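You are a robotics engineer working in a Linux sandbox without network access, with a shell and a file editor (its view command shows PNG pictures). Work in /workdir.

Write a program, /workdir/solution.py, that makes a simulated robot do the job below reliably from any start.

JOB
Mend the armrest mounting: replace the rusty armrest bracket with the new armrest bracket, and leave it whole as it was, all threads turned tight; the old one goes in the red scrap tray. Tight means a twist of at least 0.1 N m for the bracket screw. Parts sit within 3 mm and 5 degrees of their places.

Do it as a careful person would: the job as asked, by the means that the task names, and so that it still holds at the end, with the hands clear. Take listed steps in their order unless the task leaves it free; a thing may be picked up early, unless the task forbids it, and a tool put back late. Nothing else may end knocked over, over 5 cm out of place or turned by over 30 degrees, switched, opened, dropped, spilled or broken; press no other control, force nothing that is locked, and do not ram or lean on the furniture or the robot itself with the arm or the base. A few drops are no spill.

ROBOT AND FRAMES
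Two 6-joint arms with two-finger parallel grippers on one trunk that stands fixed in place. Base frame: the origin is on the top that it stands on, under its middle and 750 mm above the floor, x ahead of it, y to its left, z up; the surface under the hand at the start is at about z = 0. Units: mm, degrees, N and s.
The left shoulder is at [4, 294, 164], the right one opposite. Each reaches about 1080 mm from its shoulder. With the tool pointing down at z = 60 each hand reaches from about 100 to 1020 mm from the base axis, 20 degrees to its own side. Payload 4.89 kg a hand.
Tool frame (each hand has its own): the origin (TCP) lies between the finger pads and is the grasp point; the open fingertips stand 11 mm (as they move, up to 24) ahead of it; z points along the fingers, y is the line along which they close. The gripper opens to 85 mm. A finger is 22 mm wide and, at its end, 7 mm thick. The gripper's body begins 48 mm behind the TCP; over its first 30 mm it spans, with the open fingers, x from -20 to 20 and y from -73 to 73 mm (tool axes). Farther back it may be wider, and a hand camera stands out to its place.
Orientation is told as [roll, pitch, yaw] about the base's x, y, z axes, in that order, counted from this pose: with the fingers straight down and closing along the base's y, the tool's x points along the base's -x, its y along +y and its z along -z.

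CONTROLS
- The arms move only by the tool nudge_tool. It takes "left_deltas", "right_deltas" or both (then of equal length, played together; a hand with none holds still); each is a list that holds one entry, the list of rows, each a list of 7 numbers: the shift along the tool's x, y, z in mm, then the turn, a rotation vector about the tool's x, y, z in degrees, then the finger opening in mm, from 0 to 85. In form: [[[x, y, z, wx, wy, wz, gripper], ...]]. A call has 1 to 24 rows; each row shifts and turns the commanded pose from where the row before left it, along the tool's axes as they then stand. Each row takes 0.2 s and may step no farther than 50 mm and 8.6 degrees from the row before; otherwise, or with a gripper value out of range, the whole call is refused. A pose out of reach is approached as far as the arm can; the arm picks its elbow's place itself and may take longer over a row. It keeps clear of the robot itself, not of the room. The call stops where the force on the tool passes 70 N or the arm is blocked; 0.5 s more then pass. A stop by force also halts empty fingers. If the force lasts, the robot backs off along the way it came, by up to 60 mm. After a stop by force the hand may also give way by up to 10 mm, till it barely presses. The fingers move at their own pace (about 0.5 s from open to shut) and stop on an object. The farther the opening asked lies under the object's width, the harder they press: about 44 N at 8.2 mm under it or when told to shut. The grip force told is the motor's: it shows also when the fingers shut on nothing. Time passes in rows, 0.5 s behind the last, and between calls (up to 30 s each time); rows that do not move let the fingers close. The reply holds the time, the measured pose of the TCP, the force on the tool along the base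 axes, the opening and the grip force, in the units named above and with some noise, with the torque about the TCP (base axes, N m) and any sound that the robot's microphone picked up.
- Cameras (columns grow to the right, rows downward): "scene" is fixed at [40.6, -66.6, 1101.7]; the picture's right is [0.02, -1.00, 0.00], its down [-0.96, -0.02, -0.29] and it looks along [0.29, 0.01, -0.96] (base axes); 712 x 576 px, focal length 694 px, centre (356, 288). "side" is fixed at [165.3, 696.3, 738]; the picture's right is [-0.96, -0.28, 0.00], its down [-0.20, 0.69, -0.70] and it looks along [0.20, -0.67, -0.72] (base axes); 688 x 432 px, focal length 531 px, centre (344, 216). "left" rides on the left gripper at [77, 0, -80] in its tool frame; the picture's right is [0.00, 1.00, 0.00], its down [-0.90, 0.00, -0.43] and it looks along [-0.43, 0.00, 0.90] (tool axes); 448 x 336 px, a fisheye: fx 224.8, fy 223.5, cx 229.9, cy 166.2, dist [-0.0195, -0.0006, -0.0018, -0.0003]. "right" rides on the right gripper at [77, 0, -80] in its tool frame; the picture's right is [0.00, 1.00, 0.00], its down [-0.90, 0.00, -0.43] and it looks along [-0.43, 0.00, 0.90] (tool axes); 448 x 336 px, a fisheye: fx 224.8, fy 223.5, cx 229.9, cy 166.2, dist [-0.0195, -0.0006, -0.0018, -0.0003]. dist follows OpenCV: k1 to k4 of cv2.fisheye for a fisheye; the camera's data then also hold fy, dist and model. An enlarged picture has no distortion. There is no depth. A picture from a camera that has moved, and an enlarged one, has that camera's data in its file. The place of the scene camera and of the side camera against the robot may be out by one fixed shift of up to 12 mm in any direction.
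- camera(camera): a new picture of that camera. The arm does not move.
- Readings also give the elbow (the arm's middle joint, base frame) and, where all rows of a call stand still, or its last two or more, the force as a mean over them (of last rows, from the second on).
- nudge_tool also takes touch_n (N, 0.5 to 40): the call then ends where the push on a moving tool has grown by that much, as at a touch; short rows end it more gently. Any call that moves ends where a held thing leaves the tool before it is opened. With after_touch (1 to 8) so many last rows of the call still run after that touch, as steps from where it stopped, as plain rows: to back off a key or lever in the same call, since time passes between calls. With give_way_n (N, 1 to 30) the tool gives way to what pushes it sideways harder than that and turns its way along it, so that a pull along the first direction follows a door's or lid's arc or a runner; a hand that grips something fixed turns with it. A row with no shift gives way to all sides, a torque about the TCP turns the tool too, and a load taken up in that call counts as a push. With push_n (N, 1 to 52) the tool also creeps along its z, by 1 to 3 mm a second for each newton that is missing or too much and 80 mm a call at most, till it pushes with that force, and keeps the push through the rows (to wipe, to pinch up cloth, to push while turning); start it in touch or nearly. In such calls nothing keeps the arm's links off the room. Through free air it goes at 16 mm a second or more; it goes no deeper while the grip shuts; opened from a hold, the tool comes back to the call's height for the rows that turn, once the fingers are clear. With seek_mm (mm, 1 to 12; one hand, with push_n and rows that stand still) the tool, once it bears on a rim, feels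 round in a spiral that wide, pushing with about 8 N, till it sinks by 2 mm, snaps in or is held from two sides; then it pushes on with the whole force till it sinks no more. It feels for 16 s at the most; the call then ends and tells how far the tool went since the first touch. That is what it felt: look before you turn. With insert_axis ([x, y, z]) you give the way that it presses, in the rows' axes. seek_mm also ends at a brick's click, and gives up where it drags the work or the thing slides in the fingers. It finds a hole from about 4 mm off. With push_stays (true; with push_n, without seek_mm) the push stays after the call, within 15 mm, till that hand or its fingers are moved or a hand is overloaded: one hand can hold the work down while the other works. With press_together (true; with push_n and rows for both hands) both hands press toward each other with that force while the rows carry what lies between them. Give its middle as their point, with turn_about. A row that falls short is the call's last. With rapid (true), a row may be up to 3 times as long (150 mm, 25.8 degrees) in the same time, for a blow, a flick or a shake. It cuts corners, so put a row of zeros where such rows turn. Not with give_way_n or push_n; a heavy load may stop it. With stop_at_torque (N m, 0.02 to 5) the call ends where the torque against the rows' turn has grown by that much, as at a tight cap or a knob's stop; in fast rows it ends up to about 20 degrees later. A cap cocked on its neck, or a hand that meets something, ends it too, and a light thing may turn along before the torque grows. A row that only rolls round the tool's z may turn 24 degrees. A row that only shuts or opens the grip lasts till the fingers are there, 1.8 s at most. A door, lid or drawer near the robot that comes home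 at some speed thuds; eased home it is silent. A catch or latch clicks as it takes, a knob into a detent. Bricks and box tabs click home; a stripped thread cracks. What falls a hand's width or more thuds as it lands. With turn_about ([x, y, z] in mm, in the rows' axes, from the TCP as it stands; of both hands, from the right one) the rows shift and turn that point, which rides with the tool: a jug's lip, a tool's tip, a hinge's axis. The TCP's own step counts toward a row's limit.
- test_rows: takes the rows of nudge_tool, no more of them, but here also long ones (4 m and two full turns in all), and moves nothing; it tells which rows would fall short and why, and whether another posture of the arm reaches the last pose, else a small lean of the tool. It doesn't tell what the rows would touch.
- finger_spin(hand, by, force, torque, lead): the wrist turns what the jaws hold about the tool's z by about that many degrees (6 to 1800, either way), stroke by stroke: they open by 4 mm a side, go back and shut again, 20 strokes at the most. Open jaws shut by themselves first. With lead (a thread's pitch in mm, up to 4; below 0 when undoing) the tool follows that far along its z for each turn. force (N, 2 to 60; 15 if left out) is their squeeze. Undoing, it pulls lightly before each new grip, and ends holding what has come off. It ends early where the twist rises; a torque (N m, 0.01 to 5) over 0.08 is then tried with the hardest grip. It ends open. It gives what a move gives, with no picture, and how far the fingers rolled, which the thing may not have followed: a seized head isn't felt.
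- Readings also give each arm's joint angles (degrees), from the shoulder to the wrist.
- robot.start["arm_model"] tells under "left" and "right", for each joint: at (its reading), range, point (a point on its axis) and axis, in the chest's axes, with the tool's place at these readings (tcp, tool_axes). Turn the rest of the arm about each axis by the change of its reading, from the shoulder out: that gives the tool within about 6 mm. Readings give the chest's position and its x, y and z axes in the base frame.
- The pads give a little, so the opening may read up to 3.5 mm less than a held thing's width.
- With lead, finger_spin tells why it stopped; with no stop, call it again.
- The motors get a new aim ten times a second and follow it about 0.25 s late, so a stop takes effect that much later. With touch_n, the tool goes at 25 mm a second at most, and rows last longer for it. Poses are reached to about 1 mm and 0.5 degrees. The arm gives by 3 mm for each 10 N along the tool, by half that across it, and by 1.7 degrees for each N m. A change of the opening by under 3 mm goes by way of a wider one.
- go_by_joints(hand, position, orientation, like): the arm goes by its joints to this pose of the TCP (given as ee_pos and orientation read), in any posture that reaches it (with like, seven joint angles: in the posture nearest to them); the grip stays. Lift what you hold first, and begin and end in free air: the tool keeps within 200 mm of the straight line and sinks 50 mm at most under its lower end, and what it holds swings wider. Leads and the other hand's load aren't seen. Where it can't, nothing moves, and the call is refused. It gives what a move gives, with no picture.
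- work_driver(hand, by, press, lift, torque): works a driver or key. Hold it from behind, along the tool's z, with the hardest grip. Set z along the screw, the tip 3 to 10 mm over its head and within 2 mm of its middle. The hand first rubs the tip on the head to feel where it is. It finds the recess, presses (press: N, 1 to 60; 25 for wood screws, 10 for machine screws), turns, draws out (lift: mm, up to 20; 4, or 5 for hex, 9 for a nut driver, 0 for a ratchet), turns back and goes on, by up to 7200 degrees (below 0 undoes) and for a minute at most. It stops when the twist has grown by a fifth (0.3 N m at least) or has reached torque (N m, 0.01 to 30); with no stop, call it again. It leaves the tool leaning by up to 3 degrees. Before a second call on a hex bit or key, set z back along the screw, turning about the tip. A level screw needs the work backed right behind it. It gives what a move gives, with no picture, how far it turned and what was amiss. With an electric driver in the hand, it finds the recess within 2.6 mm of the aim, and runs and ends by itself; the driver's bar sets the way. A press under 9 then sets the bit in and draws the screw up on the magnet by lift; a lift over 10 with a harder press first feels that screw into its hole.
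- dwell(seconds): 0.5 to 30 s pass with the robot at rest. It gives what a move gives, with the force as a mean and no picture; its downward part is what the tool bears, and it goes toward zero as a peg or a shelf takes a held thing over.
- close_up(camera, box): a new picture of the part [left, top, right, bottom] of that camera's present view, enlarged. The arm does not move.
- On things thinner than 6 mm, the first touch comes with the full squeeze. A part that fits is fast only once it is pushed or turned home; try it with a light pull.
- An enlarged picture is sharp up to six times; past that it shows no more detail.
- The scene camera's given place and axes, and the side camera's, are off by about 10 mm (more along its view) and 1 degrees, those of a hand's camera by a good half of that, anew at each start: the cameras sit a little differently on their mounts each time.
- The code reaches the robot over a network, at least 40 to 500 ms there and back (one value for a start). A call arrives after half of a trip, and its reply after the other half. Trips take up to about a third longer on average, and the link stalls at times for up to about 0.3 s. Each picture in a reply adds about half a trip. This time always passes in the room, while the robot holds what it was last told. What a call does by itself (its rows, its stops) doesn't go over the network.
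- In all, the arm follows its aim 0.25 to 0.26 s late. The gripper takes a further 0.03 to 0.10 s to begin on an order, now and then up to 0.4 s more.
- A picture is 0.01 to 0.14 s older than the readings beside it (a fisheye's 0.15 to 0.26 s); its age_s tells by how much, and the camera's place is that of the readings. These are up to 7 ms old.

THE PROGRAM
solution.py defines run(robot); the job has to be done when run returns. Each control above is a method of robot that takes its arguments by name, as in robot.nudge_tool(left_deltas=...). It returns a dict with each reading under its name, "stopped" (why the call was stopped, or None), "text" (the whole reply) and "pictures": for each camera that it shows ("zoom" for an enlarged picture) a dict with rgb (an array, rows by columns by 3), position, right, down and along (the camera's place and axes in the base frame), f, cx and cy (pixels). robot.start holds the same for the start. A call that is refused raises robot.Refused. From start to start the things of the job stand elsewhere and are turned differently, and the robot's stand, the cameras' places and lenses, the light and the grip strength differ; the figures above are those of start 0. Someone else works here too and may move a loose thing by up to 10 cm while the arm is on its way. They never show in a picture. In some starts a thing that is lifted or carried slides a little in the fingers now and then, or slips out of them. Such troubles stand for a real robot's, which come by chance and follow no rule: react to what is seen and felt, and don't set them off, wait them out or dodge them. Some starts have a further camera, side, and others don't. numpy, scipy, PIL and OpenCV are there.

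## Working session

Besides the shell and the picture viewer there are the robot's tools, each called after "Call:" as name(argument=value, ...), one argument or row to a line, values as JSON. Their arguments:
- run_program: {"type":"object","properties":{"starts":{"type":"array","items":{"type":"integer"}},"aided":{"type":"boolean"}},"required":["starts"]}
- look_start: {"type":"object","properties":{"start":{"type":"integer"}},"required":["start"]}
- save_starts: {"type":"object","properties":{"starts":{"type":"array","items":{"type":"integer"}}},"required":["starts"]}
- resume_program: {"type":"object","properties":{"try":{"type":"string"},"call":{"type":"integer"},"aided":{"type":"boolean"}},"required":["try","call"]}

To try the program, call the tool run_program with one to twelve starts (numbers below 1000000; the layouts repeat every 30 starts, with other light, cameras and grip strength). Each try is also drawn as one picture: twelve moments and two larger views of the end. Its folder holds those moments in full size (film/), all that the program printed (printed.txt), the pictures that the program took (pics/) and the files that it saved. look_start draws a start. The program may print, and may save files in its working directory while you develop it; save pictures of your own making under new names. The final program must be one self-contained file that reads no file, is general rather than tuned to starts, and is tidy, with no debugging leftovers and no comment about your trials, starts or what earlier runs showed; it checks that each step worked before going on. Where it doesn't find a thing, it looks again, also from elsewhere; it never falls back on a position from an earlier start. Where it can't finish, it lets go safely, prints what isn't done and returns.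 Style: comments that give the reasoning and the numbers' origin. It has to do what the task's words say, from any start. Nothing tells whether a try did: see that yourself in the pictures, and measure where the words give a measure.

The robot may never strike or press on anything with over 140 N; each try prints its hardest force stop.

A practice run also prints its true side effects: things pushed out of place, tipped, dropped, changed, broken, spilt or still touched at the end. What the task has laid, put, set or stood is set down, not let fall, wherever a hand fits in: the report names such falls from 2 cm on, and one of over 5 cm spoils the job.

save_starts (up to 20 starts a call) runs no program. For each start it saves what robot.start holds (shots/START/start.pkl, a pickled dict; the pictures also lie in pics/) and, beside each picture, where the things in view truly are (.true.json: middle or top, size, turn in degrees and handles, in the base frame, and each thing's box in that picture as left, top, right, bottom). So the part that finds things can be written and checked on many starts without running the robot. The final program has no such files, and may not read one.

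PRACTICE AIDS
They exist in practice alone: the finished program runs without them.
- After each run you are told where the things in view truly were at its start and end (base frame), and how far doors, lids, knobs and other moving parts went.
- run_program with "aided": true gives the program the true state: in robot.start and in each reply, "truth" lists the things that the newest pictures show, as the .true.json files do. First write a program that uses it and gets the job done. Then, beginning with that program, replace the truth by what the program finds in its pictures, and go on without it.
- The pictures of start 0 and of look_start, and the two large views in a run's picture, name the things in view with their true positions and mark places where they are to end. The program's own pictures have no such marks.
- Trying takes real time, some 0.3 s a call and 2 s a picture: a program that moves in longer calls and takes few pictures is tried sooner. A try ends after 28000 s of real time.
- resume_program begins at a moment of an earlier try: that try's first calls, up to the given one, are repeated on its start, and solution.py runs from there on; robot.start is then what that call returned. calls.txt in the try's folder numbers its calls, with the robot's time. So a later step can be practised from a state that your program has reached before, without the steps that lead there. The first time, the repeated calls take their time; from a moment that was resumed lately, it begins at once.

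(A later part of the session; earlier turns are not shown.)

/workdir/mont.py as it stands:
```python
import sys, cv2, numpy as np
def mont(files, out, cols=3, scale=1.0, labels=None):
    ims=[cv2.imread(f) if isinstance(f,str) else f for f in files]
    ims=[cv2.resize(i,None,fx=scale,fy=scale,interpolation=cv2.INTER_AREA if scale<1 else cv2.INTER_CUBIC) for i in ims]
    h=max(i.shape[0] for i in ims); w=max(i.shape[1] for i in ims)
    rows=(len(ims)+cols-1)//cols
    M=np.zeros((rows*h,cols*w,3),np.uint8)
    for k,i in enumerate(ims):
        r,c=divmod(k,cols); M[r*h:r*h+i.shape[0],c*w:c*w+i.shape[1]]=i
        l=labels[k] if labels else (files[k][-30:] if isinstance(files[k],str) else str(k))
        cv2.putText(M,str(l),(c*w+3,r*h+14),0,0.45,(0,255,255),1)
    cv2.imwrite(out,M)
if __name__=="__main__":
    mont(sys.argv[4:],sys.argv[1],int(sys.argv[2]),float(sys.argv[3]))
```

Call:
run_program(
  starts=[400,401,402,403,404,405,406,407,408,409,410,411],
)

```text
start 400: the program ran to its end; ended at 783 s after 461 calls; force stops 0; side effects: none; picture: runs/061_start400/film.png
truly, at the start (base frame, mm): armrest bracket middle [251.0, 97.0, 37.0], turned -97.0 degrees; armrest bracket middle [405.0, -430.0, 79.0], turned 90.0 degrees; screw cover middle [405.0, -95.0, 84.0], turned -90.0 degrees; screw cover middle [405.0, -405.0, 84.0], turned -90.0 degrees; rusty armrest bracket middle [405.0, -70.0, 79.0], turned -90.0 degrees; scrap top [256.0, 260.0, 4.0], turned -93.0 degrees; seat leaflet middle [625.0, 218.0, 133.0], turned -91.0 degrees; typist seat middle [405.0, -250.0, 43.0], turned -90.0 degrees; screw block middle [465.0, 90.0, 6.0], turned -90.0 degrees
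truly, at the end (base frame, mm): armrest bracket middle [404.0, -71.0, 79.0], turned -90.0 degrees; armrest bracket middle [405.0, -430.0, 79.0], turned 90.0 degrees; screw cover middle [404.0, -95.0, 84.0], turned -90.0 degrees; screw cover middle [405.0, -405.0, 84.0], turned -90.0 degrees; rusty armrest bracket middle [256.0, 260.0, 21.0], turned 87.0 degrees; scrap top [256.0, 260.0, 4.0], turned -93.0 degrees; typist seat middle [405.0, -250.0, 43.0], turned -90.0 degrees; screw block middle [465.0, 90.0, 6.0], turned -90.0 degrees; bracket rest middle [251.0, 97.0, 14.0], turned -97.0 degrees; seat leaflet middle [625.0, 218.0, 133.0], turned -91.0 degrees
truly, parts that move: way bar (green end pushed in: it drives in; red: o slides from -5 (shut) to 5 (open) mm: -5 at the start, -5 to 5 on the way, 5 at the end; electric cross screwdriver shaft turns from 0 (shut) to 360 (open) degrees: 0 at the start, 0 to 15407.5 on the way, 7433.6 at the end
done: the things found
done: the cover taken off
done: screw 1 undone
done: screw 2 undone
done: screw 3 undone
done: the driver put back
done: screw 1 taken out
done: screw 2 taken out
done: screw 3 taken out
done: the rusty bracket in the tray
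done: the new bracket on the pins
done: screw 3 put in
done: screw 2 put in
done: screw 1 put in
done: screw 1 driven tight
done: screw 2 driven tight
done: screw 3 driven tight
done: the driver put back
done: the cover put on

start 401: the program ran to its end; ended at 771 s after 456 calls; force stops 0; side effects: none; picture: runs/061_start401/film.png
truly, at the start (base frame, mm): armrest bracket middle [236.0, 76.0, 37.0], turned -110.0 degrees; armrest bracket middle [405.0, -430.0, 79.0], turned 90.0 degrees; screw cover middle [405.0, -95.0, 84.0], turned -90.0 degrees; screw cover middle [405.0, -405.0, 84.0], turned -90.0 degrees; rusty armrest bracket middle [405.0, -70.0, 79.0], turned -90.0 degrees; scrap top [258.0, 315.0, 4.0], turned -96.0 degrees; seat leaflet middle [612.0, 281.0, 133.0], turned -90.0 degrees; screw block middle [465.0, 90.0, 6.0], turned -90.0 degrees; cross screwdriver middle [408.0, 457.0, 101.0], turned -2.0 degrees; typist seat middle [405.0, -250.0, 43.0], turned -90.0 degrees; bracket rest middle [236.0, 76.0, 14.0], turned -110.0 degrees; electric cross screwdriver middle [324.0, 461.0, 159.0], turned -2.0 degrees; red scrap tray middle [258.0, 315.0, 13.0], turned -96.0 degrees; way bar (green end pushed in: it drives in; red: o middle [324.0, 466.0, 108.0], slid to -5.0 (shut -5.0, open 5.0)
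truly, at the end (base frame, mm): armrest bracket middle [404.0, -71.0, 79.0], turned -90.0 degrees; armrest bracket middle [405.0, -430.0, 79.0], turned 90.0 degrees; screw cover middle [405.0, -95.0, 84.0], turned -89.0 degrees; screw cover middle [405.0, -405.0, 84.0], turned -90.0 degrees; rusty armrest bracket middle [258.0, 313.0, 21.0], turned 84.0 degrees; scrap top [259.0, 315.0, 4.0], turned -96.0 degrees; typist seat middle [405.0, -250.0, 43.0], turned -90.0 degrees; screw block middle [465.0, 89.0, 6.0], turned -90.0 degrees; bracket rest middle [236.0, 76.0, 14.0], turned -110.0 degrees
truly, parts that move: way bar (green end pushed in: it drives in; red: o slides from -5 (shut) to 5 (open) mm: -5 at the start, -5 to 5 on the way, 5 at the end; electric cross screwdriver shaft turns from 0 (shut) to 360 (open) degrees: 0 at the start, -0.6 to 15762.3 on the way, 7716.4 at the end
done: the things found
done: the cover taken off
done: screw 1 undone
done: screw 2 undone
done: screw 3 undone
done: the driver put back
done: screw 1 taken out
done: screw 2 taken out
done: screw 3 taken out
done: the rusty bracket in the tray
done: the new bracket on the pins
done: screw 3 put in
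done: screw 2 put in
done: screw 1 put in
done: screw 1 driven tight
done: screw 2 driven tight
done: screw 3 driven tight
done: the driver put back
done: the cover put on

start 402: the program ran to its end; ended at 778 s after 485 calls; force stops 0; side effects: none; picture: runs/061_start402/film.png
truly, at the start (base frame, mm): armrest bracket middle [246.0, 204.0, 37.0], turned -74.0 degrees; armrest bracket middle [405.0, -330.0, 79.0], turned 90.0 degrees; screw cover middle [405.0, 5.0, 84.0], turned -90.0 degrees; screw cover middle [405.0, -305.0, 84.0], turned -90.0 degrees; rusty armrest bracket middle [405.0, 30.0, 79.0], turned -90.0 degrees; scrap top [326.0, 393.0, 4.0], turned -90.0 degrees; seat leaflet middle [595.0, 306.0, 133.0], turned -90.0 degrees; screw block middle [465.0, 190.0, 6.0], turned -90.0 degrees; typist seat middle [405.0, -150.0, 43.0], turned -90.0 degrees; red scrap tray middle [326.0, 393.0, 13.0], turned -90.0 degrees; cross screwdriver middle [324.0, 536.0, 101.0], turned 3.0 degrees; bracket rest middle [246.0, 204.0, 14.0], turned -74.0 degrees; electric cross screwdriver middle [241.0, 532.0, 159.0], turned 3.0 degrees; way bar (green end pushed in: it drives in; red: o middle [240.0, 537.0, 108.0], slid to -5.0 (shut -5.0, open 5.0)
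truly, at the end (base frame, mm): armrest bracket middle [406.0, 29.0, 79.0], turned -90.0 degrees; armrest bracket middle [405.0, -330.0, 79.0], turned 90.0 degrees; screw cover middle [405.0, 5.0, 84.0], turned -90.0 degrees; screw cover middle [405.0, -305.0, 84.0], turned -90.0 degrees; rusty armrest bracket middle [328.0, 391.0, 21.0], turned 90.0 degrees; scrap top [326.0, 393.0, 4.0], turned -90.0 degrees; typist seat middle [405.0, -150.0, 43.0], turned -90.0 degrees; screw block middle [465.0, 190.0, 6.0], turned -90.0 degrees; bracket rest middle [246.0, 204.0, 14.0], turned -74.0 degrees; seat leaflet middle [595.0, 306.0, 133.0], turned -90.0 degrees
truly, parts that move: way bar (green end pushed in: it drives in; red: o slides from -5 (shut) to 5 (open) mm: -5 at the start, -5 to 5 on the way, 5 at the end; electric cross screwdriver shaft turns from 0 (shut) to 360 (open) degrees: 0 at the start, -0.2 to 15165.7 on the way, 5962.4 at the end
done: the things found
done: the cover taken off
done: screw 1 undone
done: screw 2 undone
done: screw 3 undone
done: the driver put back
done: screw 1 taken out
done: screw 2 taken out
done: screw 3 taken out
done: the rusty bracket in the tray
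done: the new bracket on the pins
done: screw 3 put in
done: screw 2 put in
done: screw 1 put in
done: screw 1 driven tight
done: screw 2 driven tight
trouble: the screw is not felt to be tight
done: screw 3 driven tight
done: the driver put back
done: the cover put on

start 403: the program ran to its end; ended at 650 s after 452 calls; force stops 0; side effects: none; picture: runs/061_start403/film.png
truly, at the start (base frame, mm): armrest bracket middle [175.0, 75.0, 37.0], turned -83.0 degrees; armrest bracket middle [355.0, -430.0, 79.0], turned 90.0 degrees; screw cover middle [355.0, -95.0, 84.0], turned -90.0 degrees; screw cover middle [355.0, -405.0, 84.0], turned -90.0 degrees; rusty armrest bracket middle [355.0, -70.0, 79.0], turned -90.0 degrees; scrap top [273.0, 246.0, 4.0], turned -93.0 degrees; typist seat middle [355.0, -250.0, 43.0], turned -90.0 degrees; seat leaflet middle [563.0, 230.0, 133.0], turned -95.0 degrees; screw block middle [415.0, 90.0, 6.0], turned -90.0 degrees; cross screwdriver middle [343.0, 356.0, 101.0], turned -6.0 degrees; electric cross screwdriver middle [262.0, 362.0, 159.0], turned 9.0 degrees
truly, at the end (base frame, mm): armrest bracket middle [355.0, -70.0, 79.0], turned -90.0 degrees; armrest bracket middle [355.0, -430.0, 79.0], turned 90.0 degrees; screw cover middle [355.0, -95.0, 84.0], turned -90.0 degrees; screw cover middle [355.0, -405.0, 84.0], turned -90.0 degrees; rusty armrest bracket middle [263.0, 246.0, 21.0], turned 89.0 degrees; scrap top [273.0, 246.0, 4.0], turned -93.0 degrees; typist seat middle [355.0, -250.0, 43.0], turned -90.0 degrees; screw block middle [415.0, 90.0, 6.0], turned -90.0 degrees; bracket rest middle [175.0, 75.0, 14.0], turned -83.0 degrees; seat leaflet middle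 [563.0, 230.0, 133.0], turned -95.0 degrees
truly, parts that move: way bar (green end pushed in: it drives in; red: o slides from -5 (shut) to 5 (open) mm: -5 at the start, -5 to 5 on the way, 5 at the end; electric cross screwdriver shaft turns from 0 (shut) to 360 (open) degrees: 0 at the start, -0.5 to 14877.3 on the way, 7598.5 at the end
done: the things found
done: the cover taken off
done: screw 1 undone
done: screw 2 undone
done: screw 3 undone
done: the driver put back
done: screw 1 taken out
done: screw 2 taken out
done: screw 3 taken out
done: the rusty bracket in the tray
done: the new bracket on the pins
done: screw 3 put in
done: screw 2 put in
done: screw 1 put in
done: screw 1 driven tight
done: screw 2 driven tight
done: screw 3 driven tight
done: the driver put back
done: the cover put on

start 404: the program ran to its end; ended at 834 s after 488 calls; force stops 0; side effects: none; picture: runs/061_start404/film.png
truly, at the start (base frame, mm): armrest bracket middle [173.0, 123.0, 37.0], turned -91.0 degrees; armrest bracket middle [355.0, -380.0, 79.0], turned 90.0 degrees; screw cover middle [355.0, -45.0, 84.0], turned -90.0 degrees; screw cover middle [355.0, -355.0, 84.0], turned -90.0 degrees; rusty armrest bracket middle [355.0, -20.0, 79.0], turned -90.0 degrees; scrap top [282.0, 284.0, 4.0], turned -92.0 degrees; typist seat middle [355.0, -200.0, 43.0], turned -90.0 degrees; seat leaflet middle [564.0, 270.0, 133.0], turned -87.0 degrees; screw block middle [415.0, 140.0, 6.0], turned -90.0 degrees; red scrap tray middle [282.0, 284.0, 13.0], turned -92.0 degrees
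truly, at the end (base frame, mm): armrest bracket middle [354.0, -19.0, 79.0], turned -90.0 degrees; armrest bracket middle [355.0, -380.0, 79.0], turned 90.0 degrees; screw cover middle [354.0, -45.0, 84.0], turned -90.0 degrees; screw cover middle [355.0, -355.0, 84.0], turned -90.0 degrees; rusty armrest bracket middle [282.0, 283.0, 21.0], turned 89.0 degrees; scrap top [282.0, 284.0, 4.0], turned -92.0 degrees; typist seat middle [355.0, -200.0, 43.0], turned -90.0 degrees; screw block middle [415.0, 140.0, 6.0], turned -90.0 degrees; bracket rest middle [173.0, 123.0, 14.0], turned -91.0 degrees; seat leaflet middle [564.0, 270.0, 133.0], turned -87.0 degrees; red scrap tray middle [282.0, 284.0, 13.0], turned -92.0 degrees
truly, parts that move: way bar (green end pushed in: it drives in; red: o slides from -5 (shut) to 5 (open) mm: -5 at the start, -5 to 5 on the way, 5 at the end; electric cross screwdriver shaft turns from 0 (shut) to 360 (open) degrees: 0 at the start, 0 to 15530.2 on the way, 6560.3 at the end
done: the things found
done: the cover taken off
done: screw 1 undone
done: screw 2 undone
done: screw 3 undone
done: the driver put back
done: screw 1 taken out
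done: screw 2 taken out
done: screw 3 taken out
done: the rusty bracket in the tray
trouble: the new bracket stopped 16.0 mm short of its place
done: the new bracket on the pins
done: screw 3 put in
done: screw 2 put in
done: screw 1 put in
done: screw 1 driven tight
done: screw 2 driven tight
done: screw 3 driven tight
done: the driver put back
done: the cover put on

start 405: the program ran to its end; ended at 680 s after 468 calls; force stops 0; side effects: none; picture: runs/061_start405/film.png
truly, at the start (base frame, mm): armrest bracket middle [185.0, 214.0, 37.0], turned -93.0 degrees; armrest bracket middle [305.0, -330.0, 79.0], turned 90.0 degrees; screw cover middle [305.0, 5.0, 84.0], turned -90.0 degrees; screw cover middle [305.0, -305.0, 84.0], turned -90.0 degrees; rusty armrest bracket middle [305.0, 30.0, 79.0], turned -90.0 degrees; scrap top [294.0, 383.0, 4.0], turned -88.0 degrees; seat leaflet middle [530.0, 314.0, 133.0], turned -90.0 degrees; screw block middle [365.0, 190.0, 6.0], turned -90.0 degrees; typist seat middle [305.0, -150.0, 43.0], turned -90.0 degrees; red scrap tray middle [294.0, 383.0, 13.0], turned -88.0 degrees; cross screwdriver middle [343.0, 562.0, 101.0], turned 1.0 degrees
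truly, at the end (base frame, mm): armrest bracket middle [304.0, 31.0, 79.0], turned -90.0 degrees; armrest bracket middle [305.0, -330.0, 79.0], turned 90.0 degrees; screw cover middle [304.0, 5.0, 84.0], turned -90.0 degrees; screw cover middle [305.0, -305.0, 84.0], turned -90.0 degrees; rusty armrest bracket middle [296.0, 382.0, 21.0], turned 92.0 degrees; scrap top [294.0, 383.0, 4.0], turned -88.0 degrees; typist seat middle [305.0, -150.0, 43.0], turned -90.0 degrees; screw block middle [365.0, 190.0, 6.0], turned -90.0 degrees; bracket rest middle [185.0, 214.0, 14.0], turned -93.0 degrees; seat leaflet middle [530.0, 314.0, 133.0], turned -90.0 degrees
truly, parts that move: way bar (green end pushed in: it drives in; red: o slides from -5 (shut) to 5 (open) mm: -5 at the start, -5 to 5 on the way, 5 at the end; electric cross screwdriver shaft turns from 0 (shut) to 360 (open) degrees: 0 at the start, -0.1 to 14671.7 on the way, 7164.4 at the end
done: the things found
done: the cover taken off
done: screw 1 undone
done: screw 2 undone
done: screw 3 undone
done: the driver put back
done: screw 1 taken out
done: screw 2 taken out
done: screw 3 taken out
done: the rusty bracket in the tray
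done: the new bracket on the pins
done: screw 3 put in
done: screw 2 put in
done: screw 1 put in
done: screw 1 driven tight
done: screw 2 driven tight
done: screw 3 driven tight
done: the driver put back
done: the cover put on

start 406: the program ran to its end; ended at 804 s after 518 calls; force stops 0; side effects: none; picture: runs/061_start406/film.png
truly, at the start (base frame, mm): armrest bracket middle [153.0, 222.0, 37.0], turned -86.0 degrees; armrest bracket middle [355.0, -330.0, 79.0], turned 90.0 degrees; screw cover middle [355.0, 5.0, 84.0], turned -90.0 degrees; screw cover middle [355.0, -305.0, 84.0], turned -90.0 degrees; rusty armrest bracket middle [355.0, 30.0, 79.0], turned -90.0 degrees; scrap top [260.0, 388.0, 4.0], turned -98.0 degrees; seat leaflet middle [572.0, 325.0, 133.0], turned -90.0 degrees; cross screwdriver middle [379.0, 555.0, 101.0], turned 8.0 degrees; typist seat middle [355.0, -150.0, 43.0], turned -90.0 degrees; electric cross screwdriver middle [296.0, 543.0, 159.0], turned 8.0 degrees; screw block middle [415.0, 190.0, 6.0], turned -90.0 degrees; tool block middle [339.0, 549.0, 35.0], turned 8.0 degrees; red scrap tray middle [260.0, 388.0, 13.0], turned -98.0 degrees
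truly, at the end (base frame, mm): armrest bracket middle [355.0, 31.0, 79.0], turned -90.0 degrees; armrest bracket middle [355.0, -329.0, 79.0], turned 90.0 degrees; screw cover middle [354.0, 6.0, 84.0], turned -90.0 degrees; screw cover middle [355.0, -304.0, 84.0], turned -90.0 degrees; rusty armrest bracket middle [250.0, 390.0, 21.0], turned 82.0 degrees; scrap top [260.0, 388.0, 4.0], turned -98.0 degrees; typist seat middle [355.0, -149.0, 43.0], turned -90.0 degrees; screw block middle [415.0, 190.0, 6.0], turned -90.0 degrees; bracket rest middle [153.0, 222.0, 14.0], turned -86.0 degrees; seat leaflet middle [572.0, 325.0, 133.0], turned -90.0 degrees
truly, parts that move: way bar (green end pushed in: it drives in; red: o slides from -5 (shut) to 5 (open) mm: -5 at the start, -5 to 5 on the way, 5 at the end; electric cross screwdriver shaft turns from 0 (shut) to 360 (open) degrees: 0 at the start, 0 to 15349.7 on the way, 2663.1 at the end
done: the things found
trouble: the cover has slipped out
done: the cover taken off
done: screw 1 undone
done: screw 2 undone
done: screw 3 undone
done: the driver put back
done: screw 1 taken out
done: screw 2 taken out
done: screw 3 taken out
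done: the rusty bracket in the tray
done: the new bracket on the pins
done: screw 3 put in
done: screw 2 put in
done: screw 1 put in
done: screw 1 driven tight
trouble: the screw is not felt to be tight
done: screw 2 driven tight
done: screw 3 driven tight
done: the driver put back
done: the cover put on

start 407: the program ran to its end; ended at 808 s after 464 calls; force stops 0; side effects: none; picture: runs/061_start407/film.png
truly, at the start (base frame, mm): armrest bracket middle [294.0, 100.0, 37.0], turned -79.0 degrees; armrest bracket middle [405.0, -430.0, 79.0], turned 90.0 degrees; screw cover middle [405.0, -95.0, 84.0], turned -90.0 degrees; screw cover middle [405.0, -405.0, 84.0], turned -90.0 degrees; rusty armrest bracket middle [405.0, -70.0, 79.0], turned -90.0 degrees; scrap top [354.0, 284.0, 4.0], turned -89.0 degrees; seat leaflet middle [622.0, 273.0, 133.0], turned -89.0 degrees; screw block middle [465.0, 90.0, 6.0], turned -90.0 degrees; typist seat middle [405.0, -250.0, 43.0], turned -90.0 degrees; cross screwdriver middle [442.0, 419.0, 101.0], turned 3.0 degrees; electric cross screwdriver middle [359.0, 416.0, 159.0], turned 3.0 degrees; bracket rest middle [294.0, 100.0, 14.0], turned -79.0 degrees; red scrap tray middle [354.0, 284.0, 13.0], turned -89.0 degrees; way bar (green end pushed in: it drives in; red: o middle [358.0, 420.0, 108.0], slid to -5.0 (shut -5.0, open 5.0); tool block middle [401.0, 417.0, 35.0], turned 3.0 degrees; electric cross screwdriver shaft middle [359.0, 415.0, 55.0], turned to 0.0 degrees (shut 0.0, open 360.0)
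truly, at the end (base frame, mm): armrest bracket middle [403.0, -69.0, 79.0], turned -89.0 degrees; armrest bracket middle [406.0, -429.0, 79.0], turned 91.0 degrees; screw cover middle [403.0, -95.0, 84.0], turned -89.0 degrees; screw cover middle [406.0, -404.0, 84.0], turned -90.0 degrees; rusty armrest bracket middle [351.0, 284.0, 21.0], turned 91.0 degrees; scrap top [354.0, 284.0, 4.0], turned -89.0 degrees; typist seat middle [404.0, -249.0, 43.0], turned -90.0 degrees; screw block middle [465.0, 93.0, 6.0], turned -90.0 degrees; bracket rest middle [294.0, 100.0, 14.0], turned -79.0 degrees
truly, parts that move: way bar (green end pushed in: it drives in; red: o slides from -5 (shut) to 5 (open) mm: -5 at the start, -5 to 5 on the way, 5 at the end; electric cross screwdriver shaft turns from 0 (shut) to 360 (open) degrees: 0 at the start, 0 to 15338.6 on the way, 6478.7 at the end
done: the things found
done: the cover taken off
done: screw 1 undone
done: screw 2 undone
done: screw 3 undone
done: the driver put back
done: screw 1 taken out
done: screw 2 taken out
done: screw 3 taken out
done: the rusty bracket in the tray
done: the new bracket on the pins
done: screw 3 put in
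done: screw 2 put in
done: screw 1 put in
done: screw 1 driven tight
done: screw 2 driven tight
done: screw 3 driven tight
done: the driver put back
done: the cover put on

start 408: the program ran to its end; ended at 703 s after 513 calls; force stops 0; side effects: none; picture: runs/061_start408/film.png
truly, at the start (base frame, mm): armrest bracket middle [306.0, 97.0, 37.0], turned -93.0 degrees; armrest bracket middle [405.0, -430.0, 79.0], turned 90.0 degrees; screw cover middle [405.0, -95.0, 84.0], turned -90.0 degrees; screw cover middle [405.0, -405.0, 84.0], turned -90.0 degrees; rusty armrest bracket middle [405.0, -70.0, 79.0], turned -90.0 degrees; scrap top [264.0, 271.0, 4.0], turned -82.0 degrees; seat leaflet middle [617.0, 285.0, 133.0], turned -92.0 degrees; screw block middle [465.0, 90.0, 6.0], turned -90.0 degrees; typist seat middle [405.0, -250.0, 43.0], turned -90.0 degrees; bracket rest middle [306.0, 97.0, 14.0], turned -93.0 degrees; cross screwdriver middle [358.0, 409.0, 101.0], turned -4.0 degrees
truly, at the end (base frame, mm): armrest bracket middle [404.0, -70.0, 79.0], turned -89.0 degrees; armrest bracket middle [405.0, -430.0, 79.0], turned 90.0 degrees; screw cover middle [404.0, -95.0, 84.0], turned -89.0 degrees; screw cover middle [405.0, -405.0, 84.0], turned -90.0 degrees; rusty armrest bracket middle [266.0, 270.0, 21.0], turned 98.0 degrees; scrap top [264.0, 271.0, 4.0], turned -82.0 degrees; typist seat middle [405.0, -250.0, 43.0], turned -90.0 degrees; screw block middle [466.0, 90.0, 6.0], turned -90.0 degrees; bracket rest middle [306.0, 97.0, 14.0], turned -93.0 degrees
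truly, parts that move: way bar (green end pushed in: it drives in; red: o slides from -5 (shut) to 5 (open) mm: -5 at the start, -5 to 5 on the way, 5 at the end; electric cross screwdriver shaft turns from 0 (shut) to 360 (open) degrees: 0 at the start, 0 to 14793.1 on the way, 6564.4 at the end
done: the things found
done: the cover taken off
done: screw 1 undone
done: screw 2 undone
done: screw 3 undone
done: the driver put back
done: screw 1 taken out
done: screw 2 taken out
done: screw 3 taken out
done: the rusty bracket in the tray
trouble: the new bracket stopped 15.7 mm short of its place
done: the new bracket on the pins
done: screw 3 put in
done: screw 2 put in
done: screw 1 put in
done: screw 1 driven tight
done: screw 2 driven tight
done: screw 3 driven tight
done: the driver put back
done: the cover put on

start 409: the program ran to its end; ended at 699 s after 462 calls; force stops 0; side effects: none; picture: runs/061_start409/film.png
truly, at the start (base frame, mm): armrest bracket middle [243.0, 101.0, 37.0], turned -96.0 degrees; armrest bracket middle [355.0, -430.0, 79.0], turned 90.0 degrees; screw cover middle [355.0, -95.0, 84.0], turned -90.0 degrees; screw cover middle [355.0, -405.0, 84.0], turned -90.0 degrees; rusty armrest bracket middle [355.0, -70.0, 79.0], turned -90.0 degrees; scrap top [287.0, 278.0, 4.0], turned -91.0 degrees; seat leaflet middle [555.0, 241.0, 133.0], turned -88.0 degrees; typist seat middle [355.0, -250.0, 43.0], turned -90.0 degrees; screw block middle [415.0, 90.0, 6.0], turned -90.0 degrees
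truly, at the end (base frame, mm): armrest bracket middle [354.0, -71.0, 79.0], turned -90.0 degrees; armrest bracket middle [355.0, -430.0, 79.0], turned 90.0 degrees; screw cover middle [355.0, -95.0, 84.0], turned -90.0 degrees; screw cover middle [355.0, -405.0, 84.0], turned -90.0 degrees; rusty armrest bracket middle [276.0, 275.0, 21.0], turned 89.0 degrees; scrap top [287.0, 278.0, 4.0], turned -91.0 degrees; typist seat middle [355.0, -250.0, 43.0], turned -90.0 degrees; screw block middle [415.0, 90.0, 6.0], turned -90.0 degrees; bracket rest middle [243.0, 101.0, 14.0], turned -96.0 degrees; seat leaflet middle [555.0, 241.0, 133.0], turned -88.0 degrees
truly, parts that move: way bar (green end pushed in: it drives in; red: o slides from -5 (shut) to 5 (open) mm: -5 at the start, -5 to 5 on the way, 5 at the end; electric cross screwdriver shaft turns from 0 (shut) to 360 (open) degrees: 0 at the start, 0 to 15399.3 on the way, 7910 at the end
done: the things found
done: the cover taken off
done: screw 1 undone
done: screw 2 undone
done: screw 3 undone
done: the driver put back
done: screw 1 taken out
done: screw 2 taken out
done: screw 3 taken out
done: the rusty bracket in the tray
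done: the new bracket on the pins
done: screw 3 put in
done: screw 2 put in
done: screw 1 put in
done: screw 1 driven tight
done: screw 2 driven tight
done: screw 3 driven tight
done: the driver put back
done: the cover put on

start 410: the program ran to its end; ended at 728 s after 458 calls; force stops 0; side effects: none; picture: runs/061_start410/film.png
truly, at the start (base frame, mm): armrest bracket middle [294.0, 146.0, 37.0], turned -86.0 degrees; armrest bracket middle [405.0, -380.0, 79.0], turned 90.0 degrees; screw cover middle [405.0, -45.0, 84.0], turned -90.0 degrees; screw cover middle [405.0, -355.0, 84.0], turned -90.0 degrees; rusty armrest bracket middle [405.0, -20.0, 79.0], turned -90.0 degrees; scrap top [293.0, 342.0, 4.0], turned -86.0 degrees; seat leaflet middle [606.0, 242.0, 133.0], turned -90.0 degrees; screw block middle [465.0, 140.0, 6.0], turned -90.0 degrees; typist seat middle [405.0, -200.0, 43.0], turned -90.0 degrees; bracket rest middle [294.0, 146.0, 14.0], turned -86.0 degrees; red scrap tray middle [293.0, 342.0, 13.0], turned -86.0 degrees; cross screwdriver middle [288.0, 502.0, 101.0], turned 6.0 degrees
truly, at the end (base frame, mm): armrest bracket middle [405.0, -20.0, 79.0], turned -90.0 degrees; armrest bracket middle [405.0, -380.0, 79.0], turned 90.0 degrees; screw cover middle [405.0, -45.0, 84.0], turned -90.0 degrees; screw cover middle [405.0, -355.0, 84.0], turned -90.0 degrees; rusty armrest bracket middle [292.0, 342.0, 21.0], turned 95.0 degrees; scrap top [293.0, 342.0, 4.0], turned -86.0 degrees; typist seat middle [405.0, -200.0, 43.0], turned -90.0 degrees; screw block middle [465.0, 140.0, 6.0], turned -90.0 degrees; bracket rest middle [294.0, 146.0, 14.0], turned -86.0 degrees; seat leaflet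 middle [606.0, 242.0, 133.0], turned -90.0 degrees
truly, parts that move: electric cross screwdriver shaft turns from 0 (shut) to 360 (open) degrees: 0 at the start, 0 to 15473 on the way, 8347.8 at the end; way bar (green end pushed in: it drives in; red: o slides from -5 (shut) to 5 (open) mm: -5 at the start, -5 to 5 on the way, 5 at the end
done: the things found
done: the cover taken off
done: screw 1 undone
done: screw 2 undone
done: screw 3 undone
done: the driver put back
done: screw 1 taken out
done: screw 2 taken out
done: screw 3 taken out
done: the rusty bracket in the tray
done: the new bracket on the pins
done: screw 3 put in
done: screw 2 put in
done: screw 1 put in
done: screw 1 driven tight
done: screw 2 driven tight
done: screw 3 driven tight
done: the driver put back
done: the cover put on

start 411: the program ran to its end; ended at 660 s after 460 calls; force stops 0; side effects: none; picture: runs/061_start411/film.png
truly, at the start (base frame, mm): armrest bracket middle [243.0, 194.0, 37.0], turned -129.0 degrees; armrest bracket middle [405.0, -330.0, 79.0], turned 90.0 degrees; screw cover middle [405.0, 5.0, 84.0], turned -90.0 degrees; screw cover middle [405.0, -305.0, 84.0], turned -90.0 degrees; rusty armrest bracket middle [405.0, 30.0, 79.0], turned -90.0 degrees; scrap top [339.0, 405.0, 4.0], turned -85.0 degrees; seat leaflet middle [609.0, 345.0, 133.0], turned -90.0 degrees; typist seat middle [405.0, -150.0, 43.0], turned -90.0 degrees; screw block middle [465.0, 190.0, 6.0], turned -90.0 degrees; cross screwdriver middle [407.0, 555.0, 101.0], turned -1.0 degrees; red scrap tray middle [339.0, 405.0, 13.0], turned -85.0 degrees; electric cross screwdriver middle [323.0, 557.0, 159.0], turned -1.0 degrees; bracket rest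 middle [243.0, 194.0, 14.0], turned -129.0 degrees; way bar (green end pushed in: it drives in; red: o middle [323.0, 562.0, 108.0], slid to -5.0 (shut -5.0, open 5.0); tool block middle [366.0, 556.0, 35.0], turned -1.0 degrees; electric cross screwdriver shaft middle [323.0, 557.0, 55.0], turned to 0.0 degrees (shut 0.0, open 360.0)
truly, at the end (base frame, mm): armrest bracket middle [406.0, 31.0, 79.0], turned -90.0 degrees; armrest bracket middle [405.0, -330.0, 79.0], turned 90.0 degrees; screw cover middle [405.0, 5.0, 84.0], turned -90.0 degrees; screw cover middle [405.0, -305.0, 84.0], turned -90.0 degrees; rusty armrest bracket middle [330.0, 403.0, 21.0], turned 94.0 degrees; scrap top [339.0, 405.0, 4.0], turned -85.0 degrees; typist seat middle [405.0, -150.0, 43.0], turned -90.0 degrees; screw block middle [465.0, 189.0, 6.0], turned -90.0 degrees; bracket rest middle [243.0, 194.0, 14.0], turned -129.0 degrees; seat leaflet middle [609.0, 345.0, 133.0], turned -90.0 degrees
truly, parts that move: way bar (green end pushed in: it drives in; red: o slides from -5 (shut) to 5 (open) mm: -5 at the start, -5 to 5 on the way, 5 at the end; electric cross screwdriver shaft turns from 0 (shut) to 360 (open) degrees: 0 at the start, 0 to 14647 on the way, 7013.5 at the end
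done: the things found
done: the cover taken off
done: screw 1 undone
done: screw 2 undone
done: screw 3 undone
done: the driver put back
done: screw 1 taken out
done: screw 2 taken out
done: screw 3 taken out
done: the rusty bracket in the tray
done: the new bracket on the pins
done: screw 3 put in
done: screw 2 put in
done: screw 1 put in
done: screw 1 driven tight
done: screw 2 driven tight
done: screw 3 driven tight
done: the driver put back
done: the cover put on
```

```bash
cd /workdir && cp solution.py /tmp/solution_061.py && rm -rf /tmp/src_061 && cp -r src /tmp/src_061 && python3 - <<'E'
import cv2,glob,numpy as np
from mont import mont
ims=[];names=[]
for s in range(400,412):
    f=sorted(glob.glob(f'runs/061_start{s}/pics/*_zoom.png'),key=lambda x:int(x.split('/')[-1].split('_')[0]))[-3]
    im=cv2.imread(f); k=480/im.shape[1]; im=cv2.resize(im,None,fx=k,fy=k,interpolation=cv2.INTER_AREA); ims.append(im); names.append(str(s))
mont(ims,'v/a.png',4,1,names); print(ims[0].shape)
E
```

```text
(480, 480, 3)
```

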